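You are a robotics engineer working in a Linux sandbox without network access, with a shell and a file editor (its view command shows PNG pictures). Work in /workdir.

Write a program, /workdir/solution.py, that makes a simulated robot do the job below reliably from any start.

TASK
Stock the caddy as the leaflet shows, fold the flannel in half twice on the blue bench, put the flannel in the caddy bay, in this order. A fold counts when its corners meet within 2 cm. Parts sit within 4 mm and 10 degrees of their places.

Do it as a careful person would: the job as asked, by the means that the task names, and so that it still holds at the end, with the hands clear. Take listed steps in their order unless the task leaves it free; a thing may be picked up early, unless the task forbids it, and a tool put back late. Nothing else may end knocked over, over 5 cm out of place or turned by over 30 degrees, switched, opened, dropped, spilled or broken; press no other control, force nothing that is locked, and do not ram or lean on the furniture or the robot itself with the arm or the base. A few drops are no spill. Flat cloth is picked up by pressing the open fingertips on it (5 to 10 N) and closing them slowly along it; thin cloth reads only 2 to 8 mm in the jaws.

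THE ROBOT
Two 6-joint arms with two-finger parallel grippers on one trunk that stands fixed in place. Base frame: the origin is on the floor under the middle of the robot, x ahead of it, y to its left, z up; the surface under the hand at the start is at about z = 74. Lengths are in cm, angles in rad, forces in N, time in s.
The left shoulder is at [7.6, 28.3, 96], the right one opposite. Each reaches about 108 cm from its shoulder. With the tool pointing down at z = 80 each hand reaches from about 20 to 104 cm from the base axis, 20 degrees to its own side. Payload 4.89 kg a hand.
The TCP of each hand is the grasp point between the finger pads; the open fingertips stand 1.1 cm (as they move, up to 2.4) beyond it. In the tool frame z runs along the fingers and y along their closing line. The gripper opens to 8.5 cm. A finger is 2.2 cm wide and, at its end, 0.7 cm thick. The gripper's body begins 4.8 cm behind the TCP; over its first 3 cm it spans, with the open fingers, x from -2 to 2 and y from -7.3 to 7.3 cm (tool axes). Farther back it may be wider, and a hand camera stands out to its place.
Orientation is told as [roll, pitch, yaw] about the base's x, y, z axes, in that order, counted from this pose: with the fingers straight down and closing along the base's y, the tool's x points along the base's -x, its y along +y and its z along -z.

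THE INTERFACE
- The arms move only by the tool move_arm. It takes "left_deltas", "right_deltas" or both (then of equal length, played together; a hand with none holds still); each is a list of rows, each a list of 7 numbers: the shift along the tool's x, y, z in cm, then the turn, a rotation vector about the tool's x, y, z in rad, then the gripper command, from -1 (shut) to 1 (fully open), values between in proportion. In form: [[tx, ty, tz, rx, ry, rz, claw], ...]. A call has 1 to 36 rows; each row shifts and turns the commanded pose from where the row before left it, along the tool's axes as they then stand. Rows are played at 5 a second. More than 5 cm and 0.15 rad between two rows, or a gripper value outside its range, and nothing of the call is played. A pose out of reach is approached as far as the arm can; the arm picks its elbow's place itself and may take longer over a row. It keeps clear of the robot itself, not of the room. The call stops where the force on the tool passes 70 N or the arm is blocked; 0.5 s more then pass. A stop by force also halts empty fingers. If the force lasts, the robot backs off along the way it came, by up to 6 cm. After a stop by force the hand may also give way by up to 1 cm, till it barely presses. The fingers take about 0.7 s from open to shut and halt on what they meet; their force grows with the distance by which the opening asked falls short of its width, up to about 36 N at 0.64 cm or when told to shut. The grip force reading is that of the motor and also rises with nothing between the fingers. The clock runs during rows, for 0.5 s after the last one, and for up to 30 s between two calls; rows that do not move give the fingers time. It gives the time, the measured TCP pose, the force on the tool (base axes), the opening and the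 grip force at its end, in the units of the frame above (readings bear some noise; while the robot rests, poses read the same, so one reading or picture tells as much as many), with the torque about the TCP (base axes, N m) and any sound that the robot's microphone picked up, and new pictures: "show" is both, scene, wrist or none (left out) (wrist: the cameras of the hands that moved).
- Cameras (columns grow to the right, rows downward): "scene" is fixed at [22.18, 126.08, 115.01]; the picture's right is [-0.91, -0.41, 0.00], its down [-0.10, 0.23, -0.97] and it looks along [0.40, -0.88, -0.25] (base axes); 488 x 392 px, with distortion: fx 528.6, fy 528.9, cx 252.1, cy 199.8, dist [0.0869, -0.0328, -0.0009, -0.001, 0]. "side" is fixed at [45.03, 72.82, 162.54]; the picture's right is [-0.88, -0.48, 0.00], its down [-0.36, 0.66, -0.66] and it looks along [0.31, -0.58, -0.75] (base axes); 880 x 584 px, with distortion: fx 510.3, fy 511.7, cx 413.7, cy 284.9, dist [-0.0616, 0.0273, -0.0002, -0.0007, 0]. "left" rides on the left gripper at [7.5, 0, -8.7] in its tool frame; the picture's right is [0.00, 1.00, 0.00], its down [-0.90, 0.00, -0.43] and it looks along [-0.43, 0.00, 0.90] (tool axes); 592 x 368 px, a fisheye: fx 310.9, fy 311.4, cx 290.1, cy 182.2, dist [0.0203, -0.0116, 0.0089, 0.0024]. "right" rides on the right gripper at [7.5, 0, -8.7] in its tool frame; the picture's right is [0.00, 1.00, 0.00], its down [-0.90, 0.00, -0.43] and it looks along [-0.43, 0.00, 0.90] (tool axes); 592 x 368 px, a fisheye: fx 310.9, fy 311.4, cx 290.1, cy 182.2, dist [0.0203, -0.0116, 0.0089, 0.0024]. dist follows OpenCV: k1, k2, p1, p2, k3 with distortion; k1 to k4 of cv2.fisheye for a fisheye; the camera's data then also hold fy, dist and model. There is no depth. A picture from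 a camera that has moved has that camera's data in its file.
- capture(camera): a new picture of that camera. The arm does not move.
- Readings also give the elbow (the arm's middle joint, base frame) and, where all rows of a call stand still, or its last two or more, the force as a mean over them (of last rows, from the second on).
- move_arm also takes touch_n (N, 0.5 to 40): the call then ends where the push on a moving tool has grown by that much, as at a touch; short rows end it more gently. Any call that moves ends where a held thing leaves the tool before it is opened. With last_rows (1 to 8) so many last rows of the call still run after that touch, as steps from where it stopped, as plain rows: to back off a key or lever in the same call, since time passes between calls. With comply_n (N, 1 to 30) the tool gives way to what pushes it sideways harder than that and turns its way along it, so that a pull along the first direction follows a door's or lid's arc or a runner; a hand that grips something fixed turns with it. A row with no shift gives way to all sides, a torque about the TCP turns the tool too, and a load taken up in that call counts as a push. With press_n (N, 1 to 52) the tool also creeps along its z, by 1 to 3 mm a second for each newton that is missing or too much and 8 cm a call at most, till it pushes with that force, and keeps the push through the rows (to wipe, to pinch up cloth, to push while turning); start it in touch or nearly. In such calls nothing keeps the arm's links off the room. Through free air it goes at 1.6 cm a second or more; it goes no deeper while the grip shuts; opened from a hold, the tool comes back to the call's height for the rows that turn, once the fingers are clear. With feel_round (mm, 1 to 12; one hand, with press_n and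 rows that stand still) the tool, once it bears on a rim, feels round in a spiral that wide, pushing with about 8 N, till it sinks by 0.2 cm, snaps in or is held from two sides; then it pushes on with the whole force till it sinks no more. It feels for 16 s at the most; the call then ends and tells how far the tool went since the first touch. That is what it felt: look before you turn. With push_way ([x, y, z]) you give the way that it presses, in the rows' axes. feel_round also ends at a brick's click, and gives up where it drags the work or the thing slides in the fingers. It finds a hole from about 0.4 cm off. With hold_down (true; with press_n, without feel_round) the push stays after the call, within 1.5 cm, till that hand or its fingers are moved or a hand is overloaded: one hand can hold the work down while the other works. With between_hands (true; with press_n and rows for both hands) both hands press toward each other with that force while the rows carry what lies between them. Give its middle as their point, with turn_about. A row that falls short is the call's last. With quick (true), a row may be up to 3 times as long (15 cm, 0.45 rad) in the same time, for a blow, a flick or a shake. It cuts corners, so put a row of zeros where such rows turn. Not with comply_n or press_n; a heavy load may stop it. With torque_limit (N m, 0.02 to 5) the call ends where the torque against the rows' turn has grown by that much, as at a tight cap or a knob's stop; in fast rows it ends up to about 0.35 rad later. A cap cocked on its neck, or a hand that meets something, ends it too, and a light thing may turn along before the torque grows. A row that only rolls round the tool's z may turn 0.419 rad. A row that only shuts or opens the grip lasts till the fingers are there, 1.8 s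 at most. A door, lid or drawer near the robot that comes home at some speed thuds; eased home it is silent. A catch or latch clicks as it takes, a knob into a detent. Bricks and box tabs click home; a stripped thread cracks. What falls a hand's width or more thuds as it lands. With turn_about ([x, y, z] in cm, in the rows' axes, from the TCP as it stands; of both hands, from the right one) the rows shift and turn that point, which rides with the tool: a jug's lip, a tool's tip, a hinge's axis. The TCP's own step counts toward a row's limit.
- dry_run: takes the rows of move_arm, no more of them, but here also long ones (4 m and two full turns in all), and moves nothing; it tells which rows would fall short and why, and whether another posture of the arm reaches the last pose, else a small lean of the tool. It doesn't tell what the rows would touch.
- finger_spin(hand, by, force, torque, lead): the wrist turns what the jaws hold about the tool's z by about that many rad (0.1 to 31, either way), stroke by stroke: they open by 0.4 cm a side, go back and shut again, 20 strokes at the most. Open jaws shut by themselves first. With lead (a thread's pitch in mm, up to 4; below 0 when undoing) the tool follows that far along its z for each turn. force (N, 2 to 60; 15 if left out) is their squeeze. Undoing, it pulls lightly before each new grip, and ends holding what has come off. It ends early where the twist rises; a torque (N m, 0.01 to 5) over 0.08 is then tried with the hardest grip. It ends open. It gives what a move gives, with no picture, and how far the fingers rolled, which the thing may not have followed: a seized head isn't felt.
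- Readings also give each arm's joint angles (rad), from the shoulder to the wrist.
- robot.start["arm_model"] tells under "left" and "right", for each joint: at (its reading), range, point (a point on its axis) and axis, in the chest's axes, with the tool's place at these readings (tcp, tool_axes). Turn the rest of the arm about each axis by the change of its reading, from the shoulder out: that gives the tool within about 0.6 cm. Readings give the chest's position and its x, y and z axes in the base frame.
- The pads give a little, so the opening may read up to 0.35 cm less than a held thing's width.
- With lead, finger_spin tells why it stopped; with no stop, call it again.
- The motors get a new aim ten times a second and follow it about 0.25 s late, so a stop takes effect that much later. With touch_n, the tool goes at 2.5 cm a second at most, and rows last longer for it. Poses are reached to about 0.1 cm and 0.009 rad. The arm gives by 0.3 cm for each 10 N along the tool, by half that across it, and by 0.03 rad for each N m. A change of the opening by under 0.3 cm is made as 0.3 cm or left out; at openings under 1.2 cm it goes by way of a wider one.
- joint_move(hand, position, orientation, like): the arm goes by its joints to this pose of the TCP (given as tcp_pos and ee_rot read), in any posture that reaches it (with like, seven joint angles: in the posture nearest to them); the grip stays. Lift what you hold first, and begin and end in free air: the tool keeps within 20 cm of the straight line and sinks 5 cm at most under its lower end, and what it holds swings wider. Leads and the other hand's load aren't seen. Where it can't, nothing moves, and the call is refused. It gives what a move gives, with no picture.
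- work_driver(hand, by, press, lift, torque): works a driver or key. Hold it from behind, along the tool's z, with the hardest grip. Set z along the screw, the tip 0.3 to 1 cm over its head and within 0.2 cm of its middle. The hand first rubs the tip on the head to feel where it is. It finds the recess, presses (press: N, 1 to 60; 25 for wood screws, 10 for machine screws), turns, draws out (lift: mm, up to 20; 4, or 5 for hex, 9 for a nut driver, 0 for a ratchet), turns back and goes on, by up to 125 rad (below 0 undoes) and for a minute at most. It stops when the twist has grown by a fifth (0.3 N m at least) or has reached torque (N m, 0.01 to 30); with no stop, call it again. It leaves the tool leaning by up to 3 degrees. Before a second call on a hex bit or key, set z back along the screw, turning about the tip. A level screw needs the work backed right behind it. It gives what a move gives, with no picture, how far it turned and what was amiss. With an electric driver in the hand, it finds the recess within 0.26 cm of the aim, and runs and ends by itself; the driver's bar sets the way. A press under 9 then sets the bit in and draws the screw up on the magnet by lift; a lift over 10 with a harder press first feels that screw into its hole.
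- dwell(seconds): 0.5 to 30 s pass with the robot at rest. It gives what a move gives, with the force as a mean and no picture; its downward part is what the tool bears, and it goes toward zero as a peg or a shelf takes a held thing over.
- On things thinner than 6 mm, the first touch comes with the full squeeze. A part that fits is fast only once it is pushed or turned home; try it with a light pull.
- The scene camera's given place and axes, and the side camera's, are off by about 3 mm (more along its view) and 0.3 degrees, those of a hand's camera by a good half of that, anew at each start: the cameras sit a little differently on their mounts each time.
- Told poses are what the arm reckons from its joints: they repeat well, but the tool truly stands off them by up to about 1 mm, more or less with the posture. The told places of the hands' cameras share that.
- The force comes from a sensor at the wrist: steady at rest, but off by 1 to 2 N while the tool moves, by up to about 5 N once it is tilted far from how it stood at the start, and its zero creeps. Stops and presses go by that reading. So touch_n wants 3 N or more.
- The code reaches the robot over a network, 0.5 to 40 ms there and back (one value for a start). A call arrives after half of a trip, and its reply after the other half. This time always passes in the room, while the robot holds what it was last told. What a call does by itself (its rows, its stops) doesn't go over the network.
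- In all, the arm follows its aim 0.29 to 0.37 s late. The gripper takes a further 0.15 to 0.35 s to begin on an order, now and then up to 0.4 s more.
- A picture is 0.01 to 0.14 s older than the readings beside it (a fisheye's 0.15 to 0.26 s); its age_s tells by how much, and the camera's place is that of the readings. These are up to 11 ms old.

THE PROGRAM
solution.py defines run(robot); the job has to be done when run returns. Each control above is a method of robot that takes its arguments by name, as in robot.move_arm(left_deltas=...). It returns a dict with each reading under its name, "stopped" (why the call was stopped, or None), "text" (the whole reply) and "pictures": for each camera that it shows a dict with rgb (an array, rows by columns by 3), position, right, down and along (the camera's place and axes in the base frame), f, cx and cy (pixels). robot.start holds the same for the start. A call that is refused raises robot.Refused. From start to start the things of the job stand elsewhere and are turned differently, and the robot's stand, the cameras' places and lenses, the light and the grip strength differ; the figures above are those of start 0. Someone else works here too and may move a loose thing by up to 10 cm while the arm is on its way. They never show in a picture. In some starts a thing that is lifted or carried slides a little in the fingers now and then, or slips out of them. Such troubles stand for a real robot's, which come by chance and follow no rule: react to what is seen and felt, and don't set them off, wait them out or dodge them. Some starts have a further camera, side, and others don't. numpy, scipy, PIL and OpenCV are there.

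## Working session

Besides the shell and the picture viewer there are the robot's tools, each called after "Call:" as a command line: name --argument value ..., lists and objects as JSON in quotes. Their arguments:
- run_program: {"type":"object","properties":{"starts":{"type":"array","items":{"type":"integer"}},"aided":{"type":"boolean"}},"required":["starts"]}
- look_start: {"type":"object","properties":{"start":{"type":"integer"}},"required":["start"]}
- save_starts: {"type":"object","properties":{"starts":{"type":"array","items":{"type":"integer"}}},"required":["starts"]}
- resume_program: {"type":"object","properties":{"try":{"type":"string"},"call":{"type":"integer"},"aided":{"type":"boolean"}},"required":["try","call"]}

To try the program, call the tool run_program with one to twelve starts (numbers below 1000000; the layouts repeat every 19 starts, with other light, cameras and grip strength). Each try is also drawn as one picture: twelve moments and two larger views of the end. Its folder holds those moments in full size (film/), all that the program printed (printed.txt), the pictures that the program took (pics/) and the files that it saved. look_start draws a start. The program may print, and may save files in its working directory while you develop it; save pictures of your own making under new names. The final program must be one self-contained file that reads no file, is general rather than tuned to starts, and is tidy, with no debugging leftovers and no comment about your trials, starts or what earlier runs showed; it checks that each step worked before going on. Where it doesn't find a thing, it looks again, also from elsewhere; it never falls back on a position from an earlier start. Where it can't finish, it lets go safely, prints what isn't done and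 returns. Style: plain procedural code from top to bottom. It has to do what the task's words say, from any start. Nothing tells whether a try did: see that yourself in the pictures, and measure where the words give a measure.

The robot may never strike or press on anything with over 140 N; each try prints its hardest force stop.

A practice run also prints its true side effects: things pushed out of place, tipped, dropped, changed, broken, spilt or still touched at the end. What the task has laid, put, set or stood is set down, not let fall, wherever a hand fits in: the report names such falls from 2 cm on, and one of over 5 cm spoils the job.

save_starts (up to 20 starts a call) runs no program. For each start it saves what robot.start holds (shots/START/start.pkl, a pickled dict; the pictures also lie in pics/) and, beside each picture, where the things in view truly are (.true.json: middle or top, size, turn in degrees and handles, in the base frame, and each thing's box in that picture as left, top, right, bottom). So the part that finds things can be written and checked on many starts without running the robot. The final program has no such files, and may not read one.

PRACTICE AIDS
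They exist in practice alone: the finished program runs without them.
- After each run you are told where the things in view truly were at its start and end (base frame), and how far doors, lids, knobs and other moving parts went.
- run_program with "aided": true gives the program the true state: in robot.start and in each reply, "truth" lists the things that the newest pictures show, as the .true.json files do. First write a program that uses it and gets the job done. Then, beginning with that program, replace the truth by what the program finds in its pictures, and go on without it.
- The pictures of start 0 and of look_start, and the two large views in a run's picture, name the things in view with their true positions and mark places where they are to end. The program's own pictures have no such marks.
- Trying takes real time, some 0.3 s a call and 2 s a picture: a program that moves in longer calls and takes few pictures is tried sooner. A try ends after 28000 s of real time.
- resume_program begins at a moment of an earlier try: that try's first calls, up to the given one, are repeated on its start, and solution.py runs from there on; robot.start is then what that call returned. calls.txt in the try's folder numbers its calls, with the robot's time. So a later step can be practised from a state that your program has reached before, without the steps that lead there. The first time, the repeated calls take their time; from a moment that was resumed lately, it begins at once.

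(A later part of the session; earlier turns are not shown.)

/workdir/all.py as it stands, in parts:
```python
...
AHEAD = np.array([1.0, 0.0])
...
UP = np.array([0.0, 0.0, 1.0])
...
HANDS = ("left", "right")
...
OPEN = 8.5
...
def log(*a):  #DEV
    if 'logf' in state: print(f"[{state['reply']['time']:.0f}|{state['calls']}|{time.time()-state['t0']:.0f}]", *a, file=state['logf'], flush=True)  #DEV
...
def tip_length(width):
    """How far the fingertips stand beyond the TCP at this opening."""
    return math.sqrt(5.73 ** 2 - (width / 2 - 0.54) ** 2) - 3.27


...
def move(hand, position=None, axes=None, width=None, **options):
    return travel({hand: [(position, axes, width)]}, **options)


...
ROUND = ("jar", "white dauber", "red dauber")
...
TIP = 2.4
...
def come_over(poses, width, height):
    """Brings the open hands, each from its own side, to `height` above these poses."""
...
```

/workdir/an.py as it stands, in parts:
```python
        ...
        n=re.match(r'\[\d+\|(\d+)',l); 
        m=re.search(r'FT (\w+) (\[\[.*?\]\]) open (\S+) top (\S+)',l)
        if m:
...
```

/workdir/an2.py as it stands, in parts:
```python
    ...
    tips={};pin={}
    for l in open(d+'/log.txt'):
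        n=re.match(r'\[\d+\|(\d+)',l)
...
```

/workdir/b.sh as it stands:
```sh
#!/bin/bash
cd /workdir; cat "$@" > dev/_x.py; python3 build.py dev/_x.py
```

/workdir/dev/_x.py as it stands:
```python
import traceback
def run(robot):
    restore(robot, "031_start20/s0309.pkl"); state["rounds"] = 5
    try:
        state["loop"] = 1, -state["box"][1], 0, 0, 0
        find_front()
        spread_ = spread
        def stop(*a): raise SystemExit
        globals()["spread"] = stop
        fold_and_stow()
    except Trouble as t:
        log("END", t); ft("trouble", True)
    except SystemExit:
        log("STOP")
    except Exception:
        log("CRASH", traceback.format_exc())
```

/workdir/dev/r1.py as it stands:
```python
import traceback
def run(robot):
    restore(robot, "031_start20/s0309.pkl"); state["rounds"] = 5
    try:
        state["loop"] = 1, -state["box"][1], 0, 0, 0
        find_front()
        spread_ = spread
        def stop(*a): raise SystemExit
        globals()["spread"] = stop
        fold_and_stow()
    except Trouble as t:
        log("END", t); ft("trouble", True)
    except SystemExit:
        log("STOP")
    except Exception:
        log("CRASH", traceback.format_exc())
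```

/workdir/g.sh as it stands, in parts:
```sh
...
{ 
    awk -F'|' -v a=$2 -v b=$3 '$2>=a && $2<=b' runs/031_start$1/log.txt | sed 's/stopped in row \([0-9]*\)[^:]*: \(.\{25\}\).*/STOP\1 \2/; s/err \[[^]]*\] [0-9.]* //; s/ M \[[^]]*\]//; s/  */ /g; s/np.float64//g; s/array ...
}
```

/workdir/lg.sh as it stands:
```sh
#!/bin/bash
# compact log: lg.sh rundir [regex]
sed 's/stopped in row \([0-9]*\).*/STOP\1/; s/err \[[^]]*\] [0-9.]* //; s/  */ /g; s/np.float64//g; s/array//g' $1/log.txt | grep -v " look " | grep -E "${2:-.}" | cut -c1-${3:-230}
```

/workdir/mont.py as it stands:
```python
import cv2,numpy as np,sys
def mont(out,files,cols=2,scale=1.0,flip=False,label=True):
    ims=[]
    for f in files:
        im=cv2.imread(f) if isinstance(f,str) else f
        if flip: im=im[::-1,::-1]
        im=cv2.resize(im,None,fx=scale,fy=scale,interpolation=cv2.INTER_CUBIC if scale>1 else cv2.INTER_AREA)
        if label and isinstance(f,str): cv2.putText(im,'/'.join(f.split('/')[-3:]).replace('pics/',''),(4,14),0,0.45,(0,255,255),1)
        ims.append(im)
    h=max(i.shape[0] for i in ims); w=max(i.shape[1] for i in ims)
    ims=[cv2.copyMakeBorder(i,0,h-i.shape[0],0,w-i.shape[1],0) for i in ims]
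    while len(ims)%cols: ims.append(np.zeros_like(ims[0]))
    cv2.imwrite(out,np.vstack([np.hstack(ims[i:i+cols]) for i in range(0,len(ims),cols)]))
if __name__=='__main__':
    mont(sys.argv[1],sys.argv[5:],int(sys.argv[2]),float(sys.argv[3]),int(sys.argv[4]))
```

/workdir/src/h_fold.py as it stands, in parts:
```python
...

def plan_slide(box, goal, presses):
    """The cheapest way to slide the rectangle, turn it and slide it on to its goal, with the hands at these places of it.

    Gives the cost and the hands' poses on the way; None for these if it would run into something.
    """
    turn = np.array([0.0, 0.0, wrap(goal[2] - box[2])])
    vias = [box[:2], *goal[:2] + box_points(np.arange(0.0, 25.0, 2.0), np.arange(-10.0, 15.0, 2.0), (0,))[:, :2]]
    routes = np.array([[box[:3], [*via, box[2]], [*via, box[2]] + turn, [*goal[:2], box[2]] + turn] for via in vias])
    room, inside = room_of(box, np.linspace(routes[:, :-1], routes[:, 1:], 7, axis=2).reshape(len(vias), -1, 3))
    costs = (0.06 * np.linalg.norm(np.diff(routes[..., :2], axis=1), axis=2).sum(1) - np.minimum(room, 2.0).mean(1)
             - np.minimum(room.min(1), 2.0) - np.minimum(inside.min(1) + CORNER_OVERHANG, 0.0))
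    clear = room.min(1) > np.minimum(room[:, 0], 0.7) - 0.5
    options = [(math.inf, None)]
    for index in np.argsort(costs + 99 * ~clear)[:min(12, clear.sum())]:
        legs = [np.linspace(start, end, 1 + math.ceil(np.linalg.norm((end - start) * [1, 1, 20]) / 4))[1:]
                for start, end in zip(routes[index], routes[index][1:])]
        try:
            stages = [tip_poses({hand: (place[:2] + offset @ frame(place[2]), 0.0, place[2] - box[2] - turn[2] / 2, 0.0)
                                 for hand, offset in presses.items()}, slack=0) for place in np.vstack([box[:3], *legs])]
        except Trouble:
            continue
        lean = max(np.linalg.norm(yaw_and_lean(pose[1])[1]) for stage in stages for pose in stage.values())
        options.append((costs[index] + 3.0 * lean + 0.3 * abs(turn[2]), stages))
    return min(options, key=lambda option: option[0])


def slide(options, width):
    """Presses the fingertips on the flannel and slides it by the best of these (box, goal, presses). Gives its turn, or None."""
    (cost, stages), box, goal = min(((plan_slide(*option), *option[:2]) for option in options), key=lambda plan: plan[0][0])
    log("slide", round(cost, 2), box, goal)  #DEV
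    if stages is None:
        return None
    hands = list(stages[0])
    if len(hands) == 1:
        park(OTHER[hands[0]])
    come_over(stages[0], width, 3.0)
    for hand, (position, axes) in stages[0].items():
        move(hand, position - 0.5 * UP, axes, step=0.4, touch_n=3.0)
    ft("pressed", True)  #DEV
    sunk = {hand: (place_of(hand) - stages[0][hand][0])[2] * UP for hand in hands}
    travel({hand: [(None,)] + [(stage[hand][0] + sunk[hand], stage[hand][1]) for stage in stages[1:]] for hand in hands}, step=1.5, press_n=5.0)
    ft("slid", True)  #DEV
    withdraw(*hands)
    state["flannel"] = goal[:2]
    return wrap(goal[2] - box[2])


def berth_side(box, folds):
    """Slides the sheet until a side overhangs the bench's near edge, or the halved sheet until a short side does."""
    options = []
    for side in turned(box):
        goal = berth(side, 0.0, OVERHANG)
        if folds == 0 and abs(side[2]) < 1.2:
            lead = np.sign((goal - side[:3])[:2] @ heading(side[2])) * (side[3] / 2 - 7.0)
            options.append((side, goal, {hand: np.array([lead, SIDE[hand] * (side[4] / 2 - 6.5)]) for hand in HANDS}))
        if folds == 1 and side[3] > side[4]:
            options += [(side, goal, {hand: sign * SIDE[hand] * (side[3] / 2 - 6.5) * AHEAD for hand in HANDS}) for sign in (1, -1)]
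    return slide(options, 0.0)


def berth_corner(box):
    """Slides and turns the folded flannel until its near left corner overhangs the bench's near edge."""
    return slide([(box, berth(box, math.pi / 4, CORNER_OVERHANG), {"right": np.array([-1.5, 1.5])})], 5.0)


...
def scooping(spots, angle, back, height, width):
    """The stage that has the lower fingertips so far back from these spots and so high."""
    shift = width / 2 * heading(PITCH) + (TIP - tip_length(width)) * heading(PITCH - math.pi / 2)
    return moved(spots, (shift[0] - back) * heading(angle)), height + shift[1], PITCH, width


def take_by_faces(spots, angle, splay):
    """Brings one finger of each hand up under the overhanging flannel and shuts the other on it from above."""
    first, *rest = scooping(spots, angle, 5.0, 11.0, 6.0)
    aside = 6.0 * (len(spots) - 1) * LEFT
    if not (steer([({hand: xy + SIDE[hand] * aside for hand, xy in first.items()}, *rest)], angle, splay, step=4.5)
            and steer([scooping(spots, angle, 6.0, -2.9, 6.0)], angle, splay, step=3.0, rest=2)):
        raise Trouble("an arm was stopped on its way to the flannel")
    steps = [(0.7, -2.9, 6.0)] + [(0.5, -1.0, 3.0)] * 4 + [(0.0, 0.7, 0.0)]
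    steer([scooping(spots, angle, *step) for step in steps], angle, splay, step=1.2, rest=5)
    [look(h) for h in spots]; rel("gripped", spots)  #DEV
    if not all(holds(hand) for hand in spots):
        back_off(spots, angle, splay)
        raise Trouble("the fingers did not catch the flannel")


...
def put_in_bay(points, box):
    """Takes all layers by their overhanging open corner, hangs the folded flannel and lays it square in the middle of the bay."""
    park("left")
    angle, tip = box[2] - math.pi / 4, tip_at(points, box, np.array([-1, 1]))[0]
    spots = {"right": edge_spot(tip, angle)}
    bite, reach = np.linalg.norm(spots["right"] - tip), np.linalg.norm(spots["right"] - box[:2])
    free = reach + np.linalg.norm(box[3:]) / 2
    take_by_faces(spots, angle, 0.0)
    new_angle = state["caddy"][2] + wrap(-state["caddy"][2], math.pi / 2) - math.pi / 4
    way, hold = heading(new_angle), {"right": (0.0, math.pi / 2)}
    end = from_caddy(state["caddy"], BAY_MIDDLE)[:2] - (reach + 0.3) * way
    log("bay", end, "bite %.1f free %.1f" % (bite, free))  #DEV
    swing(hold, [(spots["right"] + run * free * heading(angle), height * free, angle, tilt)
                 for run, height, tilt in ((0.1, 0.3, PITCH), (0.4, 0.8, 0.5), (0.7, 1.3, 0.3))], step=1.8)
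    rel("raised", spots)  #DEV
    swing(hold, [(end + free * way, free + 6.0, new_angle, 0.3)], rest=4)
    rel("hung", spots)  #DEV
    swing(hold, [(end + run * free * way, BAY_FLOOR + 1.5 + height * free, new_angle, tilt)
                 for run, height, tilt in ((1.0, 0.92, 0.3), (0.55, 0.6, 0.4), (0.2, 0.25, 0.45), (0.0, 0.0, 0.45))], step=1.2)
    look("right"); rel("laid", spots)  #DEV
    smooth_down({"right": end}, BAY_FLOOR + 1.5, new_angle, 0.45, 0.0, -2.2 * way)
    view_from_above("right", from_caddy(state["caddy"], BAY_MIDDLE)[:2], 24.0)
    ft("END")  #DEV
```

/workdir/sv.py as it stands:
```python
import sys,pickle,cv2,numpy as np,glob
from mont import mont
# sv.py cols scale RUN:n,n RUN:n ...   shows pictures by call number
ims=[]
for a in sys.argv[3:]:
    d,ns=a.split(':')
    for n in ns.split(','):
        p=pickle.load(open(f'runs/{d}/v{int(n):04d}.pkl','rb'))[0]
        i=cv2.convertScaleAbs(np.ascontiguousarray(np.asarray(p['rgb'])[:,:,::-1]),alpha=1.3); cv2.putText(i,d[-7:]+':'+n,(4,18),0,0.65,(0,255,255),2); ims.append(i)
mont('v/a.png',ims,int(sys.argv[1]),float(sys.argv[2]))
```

```bash
cd /workdir; cat > an3.py <<'E'
import sys,re,glob,numpy as np,itertools
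np.set_printoptions(precision=1,suppress=True,linewidth=200,sign=' ')
# an3.py RUNGLOB [regex] : compact log with corner distances
pat=sys.argv[2] if len(sys.argv)>2 else 'FT|ROUND|BOX|TROUBLE|END|CRASH|shift|bites|flip|slide|bay|REL'
for d in sorted(glob.glob('runs/'+sys.argv[1]+'*')):
    print('==',d[5:])
    for l in open(d+'/log.txt'):
        if ' mv ' in l or not re.search(pat,l): continue
        l=re.sub(r'^\[(\d+)\|(\d+)\|\d+\]',r'\2',l.rstrip()); l=re.sub(r' +',' ',l).replace('np.float64','').replace('array','').replace('[ ','[').replace(' ]',']')
        m=re.search(r'FT (\w+) (\[\[.*?\]\]) open (\S+) top (\S+)',l)
        if m:
            c=np.array(eval(m.group(2))); D=np.linalg.norm(c[:,None]-c,axis=-1); s=[D[i,(i+1)%4] for i in range(4)]
            f1=min(max(s[0],s[2]),max(s[1],s[3])); c[:,2]-=74
            l=f"{l.split()[0]} {m.group(1)} "+' '.join('(%.1f %.1f %.1f)'%tuple(p) for p in c)+f" f1 {f1:.1f} f2 {D.max():.1f} o{m.group(3)} t{float(m.group(4))-74:.1f}"
        print(l[:200])
E
python3 an3.py 035
```

```text
== 035_start20
315 overview (72.7 12.9 1.1) (73.2 13.6 0.1) (58.9 -16.5 0.7) (58.7 -15.9 0.8) f1 1.3 f2 33.3 o0.49 t2.0
315 ROUND 0 folds 1 share 0.49 stale 0
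315 BOX 1 [72.02 -4.38 -0.46 14.34 33.14] wrong 0.36 ragged 0.38 [0.61 0.62 0.32 0.23]
315 slide -3.31 [72.02 -4.38 1.11 33.14 14.34] [68.65 -5.01 -0.]
319 pressed (72.7 12.9 1.1) (73.2 13.6 0.1) (58.9 -16.5 0.7) (58.7 -15.9 0.8) f1 1.3 f2 33.3 o0.49 t2.0
321 slid (72.7 12.9 1.1) (73.2 13.6 0.1) (58.9 -16.5 0.7) (58.7 -15.9 0.8) f1 1.3 f2 33.3 o0.49 t2.0
326 overview (72.7 12.9 1.1) (73.2 13.6 0.1) (58.9 -16.5 0.7) (58.7 -15.9 0.8) f1 1.3 f2 33.3 o0.49 t2.0
326 ROUND 1 folds 1 share 0.49 stale 0
326 BOX 1 [68.98 -4.8 0.01 33.28 14.39] wrong 0.31 ragged 0.54 [0.06 0.44 0.07 0.74]
326 bites [2.06 2.02] spots [54.59 -0.42] [54.58 -10.02] ends [82.56 -0.36] [82.83 -9.97]
326 flip draw 1 pitch -0.2
332 gripped (72.7 12.9 1.1) (73.2 13.6 0.1) (58.9 -16.5 0.7) (58.7 -15.9 0.8) f1 1.3 f2 33.3 o0.49 t2.0
332 REL gripped left [54.54 -0.32 74.82] 0.27
332 REL gripped right [54.66 -10.06 74.9] 0.27
334 top (72.7 12.9 1.1) (73.2 13.6 0.1) (58.9 -16.5 0.7) (58.7 -15.9 0.8) f1 1.3 f2 33.3 o0.49 t2.0
334 REL top left [72.08 -0.46 83.38] 0.27
334 REL top right [72.21 -9.99 83.25] 0.27
336 shift [0.22 -0.29] 1.0
340 down (72.7 12.9 1.1) (73.2 13.6 0.1) (58.9 -16.5 0.7) (58.7 -15.9 0.8) f1 1.3 f2 33.3 o0.49 t2.0
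340 REL down left [81.82 -0.69 75.48] 0.27
340 REL down right [82.05 -10.31 75.47] 0.27
342 opened (72.7 12.9 1.1) (73.2 13.6 0.1) (58.9 -16.5 0.7) (58.7 -15.9 0.8) f1 1.3 f2 33.3 o0.49 t2.0
342 REL opened left [81.81 -0.69 75.49] 1.98
342 REL opened right [82.11 -10.23 75.47] 1.98
344 stroked (72.7 12.9 1.1) (73.2 13.6 0.1) (58.9 -16.5 0.7) (58.7 -15.9 0.8) f1 1.3 f2 33.3 o0.49 t2.0
344 REL stroked left [84.52 -0.62 75.34] 1.98
344 REL stroked right [84.8 -10.22 75.36] 1.98
346 patted (72.7 12.9 1.1) (73.2 13.6 0.1) (58.9 -16.5 0.7) (58.7 -15.9 0.8) f1 1.3 f2 33.3 o0.49 t2.0
346 REL patted left [84.65 -0.78 74.77] 1.98
346 REL patted right [84.88 -10.06 74.8] 1.98
351 overview (72.7 12.9 1.1) (73.2 13.6 0.1) (58.9 -16.5 0.7) (58.7 -15.9 0.8) f1 1.3 f2 33.3 o0.49 t2.0
351 ROUND 2 folds 2 share 0.26 stale 0
351 BOX 2 [78.02 -5.42 0.05 16.81 14.79] wrong 0.31 ragged 0.17 [0.11 0.41 0.33 0.76]
351 slide -2.33 [78.02 -5.42 -1.52 14.79 16.81] [62.05 -9.01 0.78]
355 pressed (72.7 12.9 1.1) (73.2 13.6 0.1) (58.9 -16.5 0.7) (58.7 -15.9 0.8) f1 1.3 f2 33.3 o0.49 t2.0
358 slid (72.7 12.9 1.1) (73.2 13.6 0.1) (58.9 -16.5 0.7) (58.7 -15.9 0.8) f1 1.3 f2 33.3 o0.49 t2.0
363 overview (72.7 12.9 1.1) (73.2 13.6 0.1) (58.9 -16.5 0.7) (58.7 -15.9 0.8) f1 1.3 f2 33.3 o0.49 t2.0
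363 ROUND 3 folds 2 share 0.26 stale 0
363 BOX 2 [62.58 -9.3 0.72 15.06 16.9] wrong 0.40 ragged 0.38 [0.51 0.28 0.05 0.71]
369 gripped (72.7 12.9 1.1) (73.2 13.6 0.1) (58.9 -16.5 0.7) (58.7 -15.9 0.8) f1 1.3 f2 33.3 o0.49 t2.0
369 REL gripped right [54.56 -8.04 74.96] 0.46
369 bay [75.25 -32.36] bite 2.9 free 19.4
371 raised (72.7 12.9 1.1) (73.2 13.6 0.1) (58.9 -16.5 0.7) (58.7 -15.9 0.8) f1 1.3 f2 33.3 o0.49 t2.0
371 REL raised right [68.31 -8.9 98.85] 0.46
373 hung (72.7 12.9 1.1) (73.2 13.6 0.1) (58.9 -16.5 0.7) (58.7 -15.9 0.8) f1 1.3 f2 33.3 o0.49 t2.0
373 REL hung right [89.08 -46.03 99.55] 0.46
376 laid (72.7 12.9 1.1) (73.2 13.6 0.1) (58.9 -16.5 0.7) (58.7 -15.9 0.8) f1 1.3 f2 33.3 o0.49 t2.0
376 REL laid right [75.27 -32.28 76.18] 0.46
378 opened (72.7 12.9 1.1) (73.2 13.6 0.1) (58.9 -16.5 0.7) (58.7 -15.9 0.8) f1 1.3 f2 33.3 o0.49 t2.0
378 REL opened right [75.25 -32.28 75.96] 2.05
380 stroked (72.7 12.9 1.1) (73.2 13.6 0.1) (58.9 -16.5 0.7) (58.7 -15.9 0.8) f1 1.3 f2 33.3 o0.49 t2.0
380 REL stroked right [73.74 -30.84 75.87] 2.05
382 patted (72.7 12.9 1.1) (73.2 13.6 0.1) (58.9 -16.5 0.7) (58.7 -15.9 0.8) f1 1.3 f2 33.3 o0.49 t2.0
382 REL patted right [73.71 -30.79 75.32] 2.05
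386 END (72.7 12.9 1.1) (73.2 13.6 0.1) (58.9 -16.5 0.7) (58.7 -15.9 0.8) f1 1.3 f2 33.3 o0.49 t2.0
```

View /workdir/runs/035_start20/film.png

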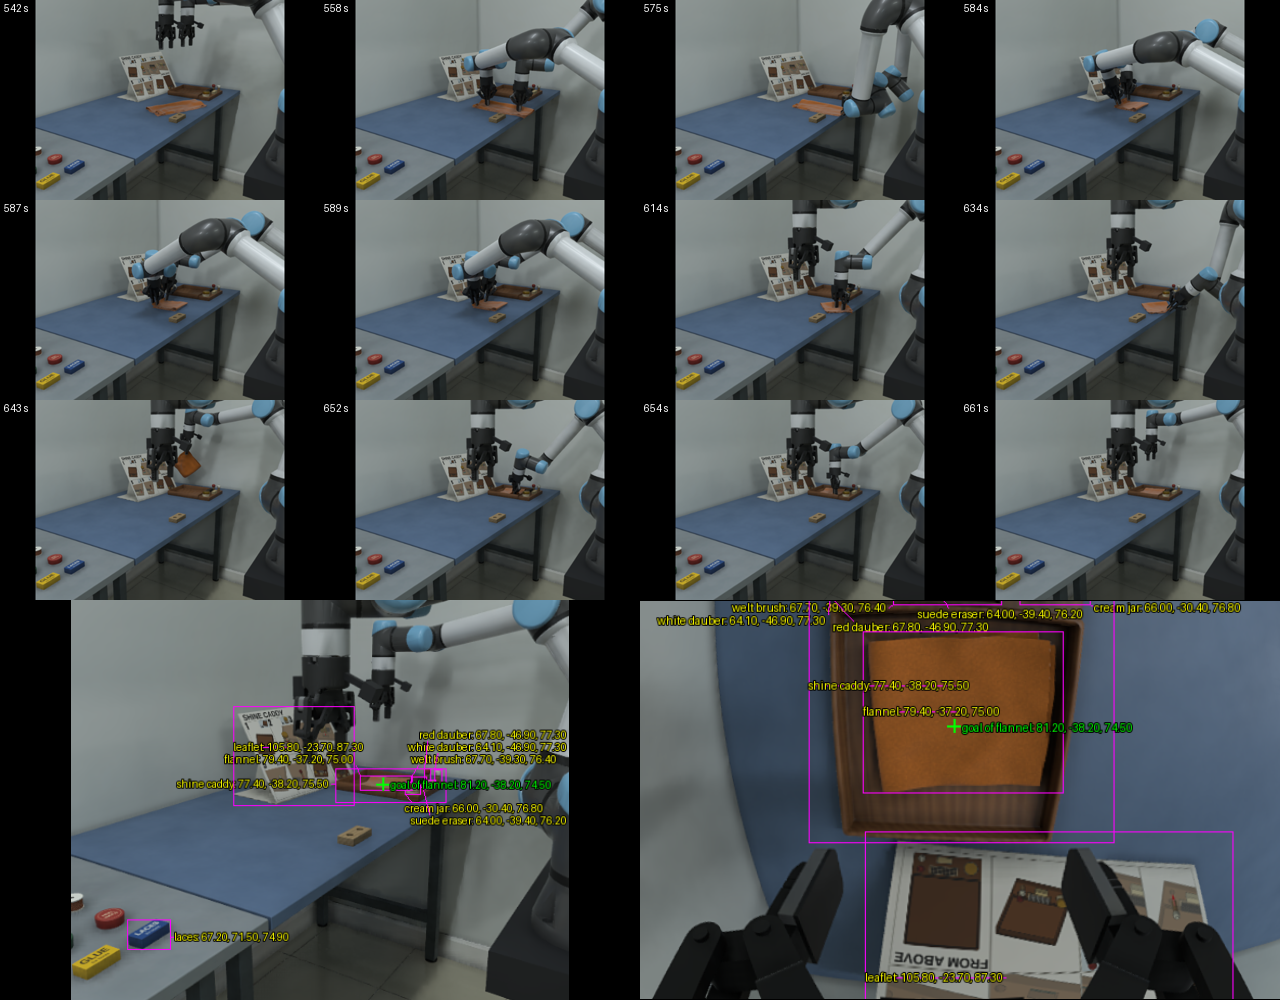

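```bash
cd /workdir; sed -i 's/(reach + 0.3) \* way/(reach - 0.9) * way/' src/h_fold.py && ./b.sh dev/r1.py
```

```text
(no output)
```

Call:
resume_program --try "031_start20" --call 309 --aided true

```text
start 20: the program ran to its end; ended at 661 s after 77 calls; force stops 0; side effects: none; picture: runs/036_start20/film.png
truly, at the start (base frame, cm): cream jar middle [62.1, 40.6, 76.3], turned -107.0 degrees; welt brush middle [63.0, 31.6, 75.9], turned -71.0 degrees; suede eraser middle [87.3, 38.1, 75.7], turned -105.0 degrees; white dauber middle [64.5, 19.8, 76.9], turned 90.0 degrees; red dauber middle [76.9, 3.0, 76.9], turned 136.0 degrees; flannel middle [87.3, 19.4, 76.3], its own corners [[94.9, 27.5, 76.5], [90.5, 17.7, 74.1], [92.4, 9.9, 77.1], [80.1, 23.9, 74.1]], 26% lying open; blue bench top [89.7, -4.7, 74.0], turned -90.0 degrees; caddy bay top [81.2, -38.2, 74.5], turned -90.0 degrees; dauber block middle [62.2, 12.3, 75.0], turned -90.0 degrees; shine caddy middle [77.4, -38.2, 75.5], turned -90.0 degrees
truly, at the end (base frame, cm): cream jar middle [66.0, -30.4, 76.8], turned -122.0 degrees; welt brush middle [67.7, -39.3, 76.4], turned -90.0 degrees; suede eraser middle [64.0, -39.4, 76.2], turned -90.0 degrees; white dauber middle [64.1, -46.9, 77.3], turned 63.0 degrees; red dauber middle [67.8, -46.9, 77.3], turned 117.0 degrees; flannel middle [80.3, -37.7, 75.0], its own corners [[73.1, -30.3, 76.0], [74.3, -30.5, 74.6], [72.3, -31.2, 75.6], [73.8, -29.7, 76.1]], 26% lying open; blue bench top [89.7, -4.7, 74.0], turned -90.0 degrees; caddy bay top [81.2, -38.2, 74.5], turned -90.0 degrees; shine caddy middle [77.4, -38.2, 75.5], turned -90.0 degrees; leaflet middle [105.8, -23.7, 87.3], turned -95.0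 degrees; laces middle [67.2, 71.5, 74.9], turned -85.0 degrees
```

```bash
cd /workdir && python3 an3.py 036 'FT|BOX|TROUBLE|END|CRASH|shift|bites|flip|bay' | cut -c1-130; python3 sv.py 3 0.8 036_start20:338,339,350,367,375,386 2>&1 | tail -1; ls runs/036_start20/v*.pkl | tr '\n' ' ' | sed 's/runs.036_start20.//g'
```

```text
== 036_start20
315 overview (72.7 12.9 1.1) (73.2 13.6 0.1) (58.9 -16.5 0.7) (58.7 -15.9 0.8) f1 1.3 f2 33.3 o0.49 t2.0
315 BOX 1 [72.04 -4.37 -0.46 14.32 33.12] wrong 0.38 ragged 0.38 [0.68 0.6 0.31 0.22]
319 pressed (72.7 12.9 1.2) (73.2 13.6 0.1) (58.8 -16.4 0.8) (58.8 -15.9 1.1) f1 1.4 f2 33.3 o0.5 t1.9
321 slid (84.7 2.0 1.1) (85.5 1.9 0.1) (52.4 1.9 -0.6) (52.6 1.8 1.2) f1 1.8 f2 33.1 o0.49 t1.9
326 overview (84.6 2.3 1.0) (85.5 1.9 0.1) (52.3 1.8 -0.8) (52.4 1.9 0.0) f1 1.3 f2 33.2 o0.49 t2.0
326 BOX 1 [68.96 -4.9 0.01 33.22 14.34] wrong 0.36 ragged 0.50 [-0.02 0.53 0.12 0.68]
326 bites [1.95 2.04] spots [54.59 -0.57] [54.57 -10.16] ends [82.55 -0.33] [82.83 -9.91]
326 flip draw 1 pitch -0.2
332 gripped (84.6 2.2 1.0) (85.5 1.9 0.1) (53.2 1.6 2.3) (53.0 1.4 2.6) f1 1.3 f2 32.6 o0.49 t2.6
334 top (84.0 1.9 1.0) (84.8 1.6 0.1) (71.7 1.9 11.4) (71.8 1.6 11.6) f1 1.2 f2 17.4 o0.27 t11.6
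336 shift [0.17 -0.37] 1.0
340 down (84.3 1.8 0.9) (84.7 1.7 0.1) (82.0 1.5 3.6) (82.2 1.3 3.7) f1 0.9 f2 4.4 o0.24 t3.8
342 opened (84.3 1.9 0.8) (84.8 1.8 0.1) (82.9 1.5 3.8) (83.0 1.3 3.7) f1 0.9 f2 4.2 o0.25 t3.8
344 stroked (85.3 2.3 0.5) (85.5 2.1 0.1) (85.1 1.8 2.7) (85.2 1.7 2.6) f1 0.5 f2 2.6 o0.26 t3.9
346 patted (85.3 2.3 0.4) (85.5 2.1 0.1) (85.2 1.8 1.9) (85.4 1.6 1.8) f1 0.4 f2 1.8 o0.26 t3.3
351 overview (85.2 2.4 0.4) (85.5 2.1 0.1) (85.9 1.9 0.8) (86.2 1.8 0.5) f1 0.5 f2 1.2 o0.26 t1.8
351 BOX 2 [78.96 -6.03 0.12 17.03 14.71] wrong 0.53 ragged 0.14 [0.18 0.26 0.3 0.74]
355 pressed (85.2 2.5 0.4) (85.5 2.1 0.1) (85.9 1.9 0.7) (86.1 1.8 0.3) f1 0.6 f2 1.1 o0.27 t1.8
358 slid (51.9 -6.8 -0.2) (52.5 -6.4 -1.1) (51.8 -8.1 0.1) (52.0 -5.7 0.1) f1 2.2 f2 2.4 o0.27 t2.5
363 overview (52.1 -6.8 -0.6) (52.8 -6.4 -1.5) (51.9 -7.9 -0.3) (52.2 -5.7 -0.2) f1 2.1 f2 2.2 o0.27 t2.4
363 BOX 2 [62.41 -9.32 0.6 14.98 16.8] wrong 0.30 ragged 0.53 [0.34 0.67 0.15 0.68]
369 gripped (52.6 -7.0 3.1) (53.8 -6.7 1.7) (52.3 -8.1 3.4) (52.7 -5.9 3.4) f1 2.2 f2 2.7 o0.26 t3.4
369 bay [76.12 -33.23] bite 2.5 free 19.3
371 raised (67.1 -9.7 27.7) (67.6 -9.2 25.9) (67.0 -10.8 27.9) (67.4 -8.6 27.9) f1 2.2 f2 2.6 o0.1 t27.9
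373 hung (89.1 -46.1 28.3) (89.8 -46.0 26.6) (88.3 -47.1 28.6) (89.9 -45.4 28.5) f1 2.3 f2 2.7 o0.1 t28.6
376 laid (75.1 -32.2 4.9) (75.9 -32.3 3.2) (74.2 -33.1 5.2) (75.8 -31.5 5.1) f1 2.3 f2 2.7 o0.24 t5.2
378 opened (74.6 -32.0 4.6) (75.5 -31.9 2.6) (73.4 -32.4 4.5) (75.2 -31.2 4.9) f1 2.2 f2 2.9 o0.25 t4.9
380 stroked (73.8 -31.3 3.3) (74.3 -30.6 0.6) (72.9 -32.1 3.7) (74.7 -30.5 3.6) f1 2.8 f2 3.7 o0.26 t3.7
382 patted (73.9 -31.3 2.8) (74.3 -30.6 0.6) (72.8 -32.1 3.1) (74.8 -30.4 2.9) f1 2.6 f2 3.3 o0.26 t3.1
386 END (73.1 -30.3 2.0) (74.3 -30.5 0.6) (72.3 -31.2 1.6) (73.8 -29.7 2.1) f1 2.2 f2 2.3 o0.26 t2.9
FileNotFoundError: [Errno 2] No such file or directory: 'runs/036_start20/v0367.pkl'
v0311.pkl v0312.pkl v0314.pkl v0315.pkl v0325.pkl v0326.pkl v0330.pkl v0331.pkl v0335.pkl v0336.pkl v0338.pkl v0339.pkl v0350.pkl v0351.pkl v0362.pkl v0363.pkl v0368.pkl v0375.pkl v0386.pkl 
```

```bash
cd /workdir && python3 - <<'E'
def sub(f,a,b,n=1):
    t=open(f).read(); assert t.count(a)>=1,(f,a); open(f,'w').write(t.replace(a,b,n))
f='src/h_fold.py'
sub(f,'''def plan_slide(box, goal, presses):''','''def plan_slide(box, goal, presses, yaw):''')
sub(f,'''with the hands at these places of it.

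    Gives''','''with the hands at these places of it.

    The hands end at this yaw against it. Gives''')
sub(f,'''place[2] - box[2] - turn[2] / 2, 0.0)''','''place[2] - box[2] - turn[2] + yaw * np.sign(turn[2]), 0.0)''')
sub(f,'''by the best of these (box, goal, presses).''','''by the best of these (box, goal, presses, yaw).''')
sub(f,'''(side[4] / 2 - 6.5)]) for hand in HANDS}))''','''(side[4] / 2 - 6.5)]) for hand in HANDS}, 0.0))''')
sub(f,'''* AHEAD for hand in HANDS}) for sign''','''* AHEAD for hand in HANDS}, math.pi / 4) for sign''')
sub(f,'''{"right": np.array([-1.5, 1.5])})], 5.0)''','''{"right": (box[3:] / 2 - 7.0) * [-1, 1]}, math.pi / 2)], OPEN)''')
sub(f,'''    come_over(stages[0], width, 3.0)
    for hand, (position, axes) in stages[0].items():
        move(hand, position - 0.5 * UP, axes, step=0.4, touch_n=3.0)''','''    come_over(stages[0], width, 3.0)
    for hand, (position, axes) in stages[0].items():
        move(hand, position - (0.5 + TIP - tip_length(width)) * UP, axes, step=0.4, touch_n=3.0)''')
sub(f,'''    first, *rest = scooping(spots, angle, 5.0, 11.0, 6.0)''','''    first, *rest = scooping(spots, angle, 5.0, 10.0, OPEN)''')
sub(f,'''6.0, -2.9, 6.0)], angle, splay, step=3.0, rest=2)''','''4.5, -3.8, OPEN)], angle, splay, step=3.0, rest=1)''')
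sub(f,'''    steps = [(0.7, -2.9, 6.0)] + [(0.5, -1.0, 3.0)] * 4 + [(0.0, 0.7, 0.0)]
''','''    steps = [(0.0, -3.8, OPEN)] * 2 + [(0.1, -2.4, OPEN), (0.4, -0.8, OPEN)] + [(0.4, -0.6, width) for width in np.arange(7.8, 2.5, -0.5)]
    steps += [(0.3, -0.2, 2.2), (0.2, 0.1, 1.6), (0.1, 0.4, 1.2), (0.0, 0.7, 0.0)]
''')
sub(f,'''0.45, 0.0, -2.2 * way)''','''0.45, 0.0, -(bite + 0.8) * way)''')
E
./b.sh dev/r1.py
```

```text
(no output)
```

Call:
resume_program --try "031_start20" --call 309 --aided true

```text
start 20: the program ran to its end; ended at 666 s after 77 calls; force stops 0; side effects: none; picture: runs/037_start20/film.png
truly, at the start (base frame, cm): cream jar middle [62.1, 40.6, 76.3], turned -107.0 degrees; welt brush middle [63.0, 31.6, 75.9], turned -71.0 degrees; suede eraser middle [87.3, 38.1, 75.7], turned -105.0 degrees; white dauber middle [64.5, 19.8, 76.9], turned 90.0 degrees; red dauber middle [76.9, 3.0, 76.9], turned 136.0 degrees; flannel middle [87.3, 19.4, 76.3], its own corners [[94.9, 27.5, 76.5], [90.5, 17.7, 74.1], [92.4, 9.9, 77.1], [80.1, 23.9, 74.1]], 26% lying open; blue bench top [89.7, -4.7, 74.0], turned -90.0 degrees; caddy bay top [81.2, -38.2, 74.5], turned -90.0 degrees; dauber block middle [62.2, 12.3, 75.0], turned -90.0 degrees; shine caddy middle [77.4, -38.2, 75.5], turned -90.0 degrees
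truly, at the end (base frame, cm): cream jar middle [66.0, -30.4, 76.8], turned -122.0 degrees; welt brush middle [67.7, -39.3, 76.4], turned -90.0 degrees; suede eraser middle [64.0, -39.4, 76.2], turned -90.0 degrees; white dauber middle [64.1, -46.9, 77.3], turned 63.0 degrees; red dauber middle [67.8, -46.9, 77.3], turned 117.0 degrees; flannel middle [80.4, -38.2, 75.0], its own corners [[72.3, -32.2, 74.8], [72.9, -31.6, 74.6], [72.8, -30.8, 75.0], [72.9, -30.4, 74.6]], 27% lying open; blue bench top [89.7, -4.7, 74.0], turned -90.0 degrees; caddy bay top [81.2, -38.2, 74.5], turned -90.0 degrees; shine caddy middle [77.4, -38.2, 75.5], turned -90.0 degrees; leaflet middle [105.8, -23.7, 87.3], turned -95.0 degrees; laces middle [67.2, 71.5, 74.9], turned -85.0 degrees
```

```bash
cd /workdir; python3 an3.py 037 'FT|BOX|TROUBLE|END|CRASH|shift|bites|flip|bay|REL gri' | cut -c1-130 | tail -n +6; ./lg.sh runs/037_start20 "mv" 200 | grep -E "STOP|press_n|touch" | cut -c1-200 | tail -8
```

```text
326 overview (84.7 2.2 1.0) (85.6 2.0 0.1) (52.3 2.0 -0.9) (52.3 2.0 0.0) f1 1.3 f2 33.3 o0.49 t2.0
326 BOX 1 [69.03 -4.76 0.01 33.39 14.34] wrong 0.39 ragged 0.49 [-0.07 0.59 0.23 0.76]
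326 bites [1.98 2.17] spots [54.58 -0.47] [54.57 -9.94] ends [82.73 -0.41] [82.89 -9.88]
326 flip draw 1 pitch -0.2
332 gripped (84.4 2.1 1.0) (85.3 1.9 0.1) (52.7 1.7 2.7) (52.6 1.5 2.9) f1 1.3 f2 32.8 o0.49 t2.9
332 REL gripped left [54.59 -0.51 74.73] 0.27
332 REL gripped right [54.62 -9.94 74.77] 0.27
334 top (83.7 1.9 1.0) (84.5 1.6 0.1) (71.8 1.9 12.2) (71.9 1.7 12.4) f1 1.2 f2 17.6 o0.28 t12.4
336 shift [-0.22 -0.4] 1.0
340 down (82.7 2.1 1.8) (84.2 1.9 0.1) (82.0 1.3 4.4) (82.1 1.2 4.4) f1 2.3 f2 4.9 o0.24 t4.4
342 opened (83.8 2.1 0.8) (84.3 1.9 0.1) (82.9 1.6 4.1) (83.0 1.3 4.2) f1 0.9 f2 4.3 o0.25 t4.2
344 stroked (84.8 2.2 0.6) (85.1 2.0 0.1) (85.1 1.9 3.1) (85.1 1.5 3.3) f1 0.6 f2 3.2 o0.24 t4.5
346 patted (84.8 2.2 0.4) (85.1 2.0 0.1) (85.2 1.8 2.6) (85.2 1.5 2.8) f1 0.5 f2 2.7 o0.24 t3.8
351 overview (84.7 2.3 0.4) (85.1 2.0 0.1) (86.1 1.9 0.3) (86.7 1.7 0.1) f1 0.7 f2 2.1 o0.26 t2.3
351 BOX 2 [79.53 -6.14 0.15 16.8 14.67] wrong 0.30 ragged 0.14 [0.14 0.22 0.11 0.83]
355 pressed (84.7 2.3 0.5) (85.1 2.0 0.1) (86.2 2.0 0.6) (86.7 1.9 0.1) f1 0.7 f2 2.1 o0.26 t2.3
358 slid (52.3 -10.0 0.1) (52.7 -9.5 -1.0) (51.8 -8.7 0.6) (51.8 -8.3 -0.5) f1 1.3 f2 2.0 o0.26 t2.2
363 overview (52.3 -10.0 -0.2) (52.8 -9.6 -1.2) (51.8 -8.7 -0.2) (51.9 -8.3 -0.9) f1 1.2 f2 1.9 o0.27 t2.2
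363 BOX 2 [62.58 -9.44 -0.78 16.97 15.03] wrong 0.47 ragged 0.40 [0.6 0.7 0.36 0.11]
369 gripped (52.8 -10.0 2.8) (53.0 -9.5 2.5) (52.4 -8.7 3.6) (52.1 -8.2 3.4) f1 0.6 f2 2.0 o0.26 t3.6
369 REL gripped right [54.64 -8.49 74.97] 0.46
369 bay [76.13 -33.23] bite 2.7 free 19.4
371 raised (67.5 -10.0 27.2) (67.5 -9.4 27.1) (67.4 -8.7 28.2) (67.2 -8.3 28.2) f1 0.6 f2 2.0 o0.1 t28.2
373 hung (88.1 -47.6 27.7) (88.6 -47.0 27.6) (89.0 -46.5 28.7) (89.2 -46.0 28.7) f1 0.8 f2 2.2 o0.1 t28.7
376 laid (74.1 -33.7 4.2) (74.7 -33.1 4.1) (74.9 -32.5 5.2) (75.1 -32.0 5.1) f1 0.9 f2 2.2 o0.25 t5.2
378 opened (73.3 -33.3 3.7) (74.0 -32.8 3.6) (74.0 -32.0 4.7) (74.3 -31.7 4.7) f1 0.9 f2 2.1 o0.26 t4.7
380 stroked (72.3 -32.1 0.8) (72.9 -31.6 0.6) (72.7 -30.9 1.0) (72.9 -30.4 0.6) f1 0.8 f2 1.8 o0.27 t2.7
382 patted (72.3 -32.2 0.7) (72.9 -31.6 0.6) (72.8 -30.7 1.0) (72.9 -30.3 0.6) f1 0.9 f2 2.0 o0.27 t2.7
386 END (72.3 -32.2 0.8) (72.9 -31.6 0.6) (72.8 -30.8 1.0) (72.9 -30.4 0.6) f1 0.9 f2 1.9 o0.27 t2.7
[558|320|52] mv left [78.95 -4.96 76.56] ypl [-0.78 -0.04 0. ] F [1.2, 0.3, 4.0] M [-7.7 -5. -1.1] w 0.0 22.4 {'press_n': 5.0} 
[558|320|52] mv right [58.55 -4.91 76.6 ] ypl [-0.78 0.06 0. ] F [2.9, 0.5, 6.5] M [3.5 9.2 1.3] w 0.0 27.1 {'press_n': 5.0} 
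[592|345|183] mv left [84.27 -0.35 77.21] ypl [-1.58 0.12 -0.25] F [0.2, 1.8, 2.7] M [ 7. -13.1 -1.4] w 2.05 0.1 {'press_n': 3.0} 
[592|345|183] mv right [ 84.35 -10.81 77.11] ypl [1.59 0.12 0.25] F [0.4, 0.2, 1.9] M [-8.1 8.4 -3.2] w 2.05 0.0 {'press_n': 3.0} 
[608|354|215] mv right [80.93 -5.6 75.54] ypl [-0.64 0. 0. ] F [0.0, -0.5, 2.2] M [-4.2 4.4 -1. ] w 8.51 0.5 STOP12
[615|356|254] mv right [65.5 -7.54 75.41] ypl [1.57 0. 0. ] F [3.1, 0.2, 5.3] M [-9. -2. -1.] w 8.63 2.3 {'press_n': 5.0} 
[617|357|261] mv right [60.79 -8.33 75.4 ] ypl [ 1.57 -0. 0. ] F [3.1, 0.6, 5.2] M [-9. 1. -1.] w 8.63 2.3 {'press_n': 5.0} 
[661|381|382] mv right [ 73.81 -30.93 77.56] ypl [ 0.78 -0.09 0.08] F [0.5, 0.4, 1.7] M [ 0.7 12.3 -1.6] w 2.05 0.0 {'press_n': 3.0} 
```

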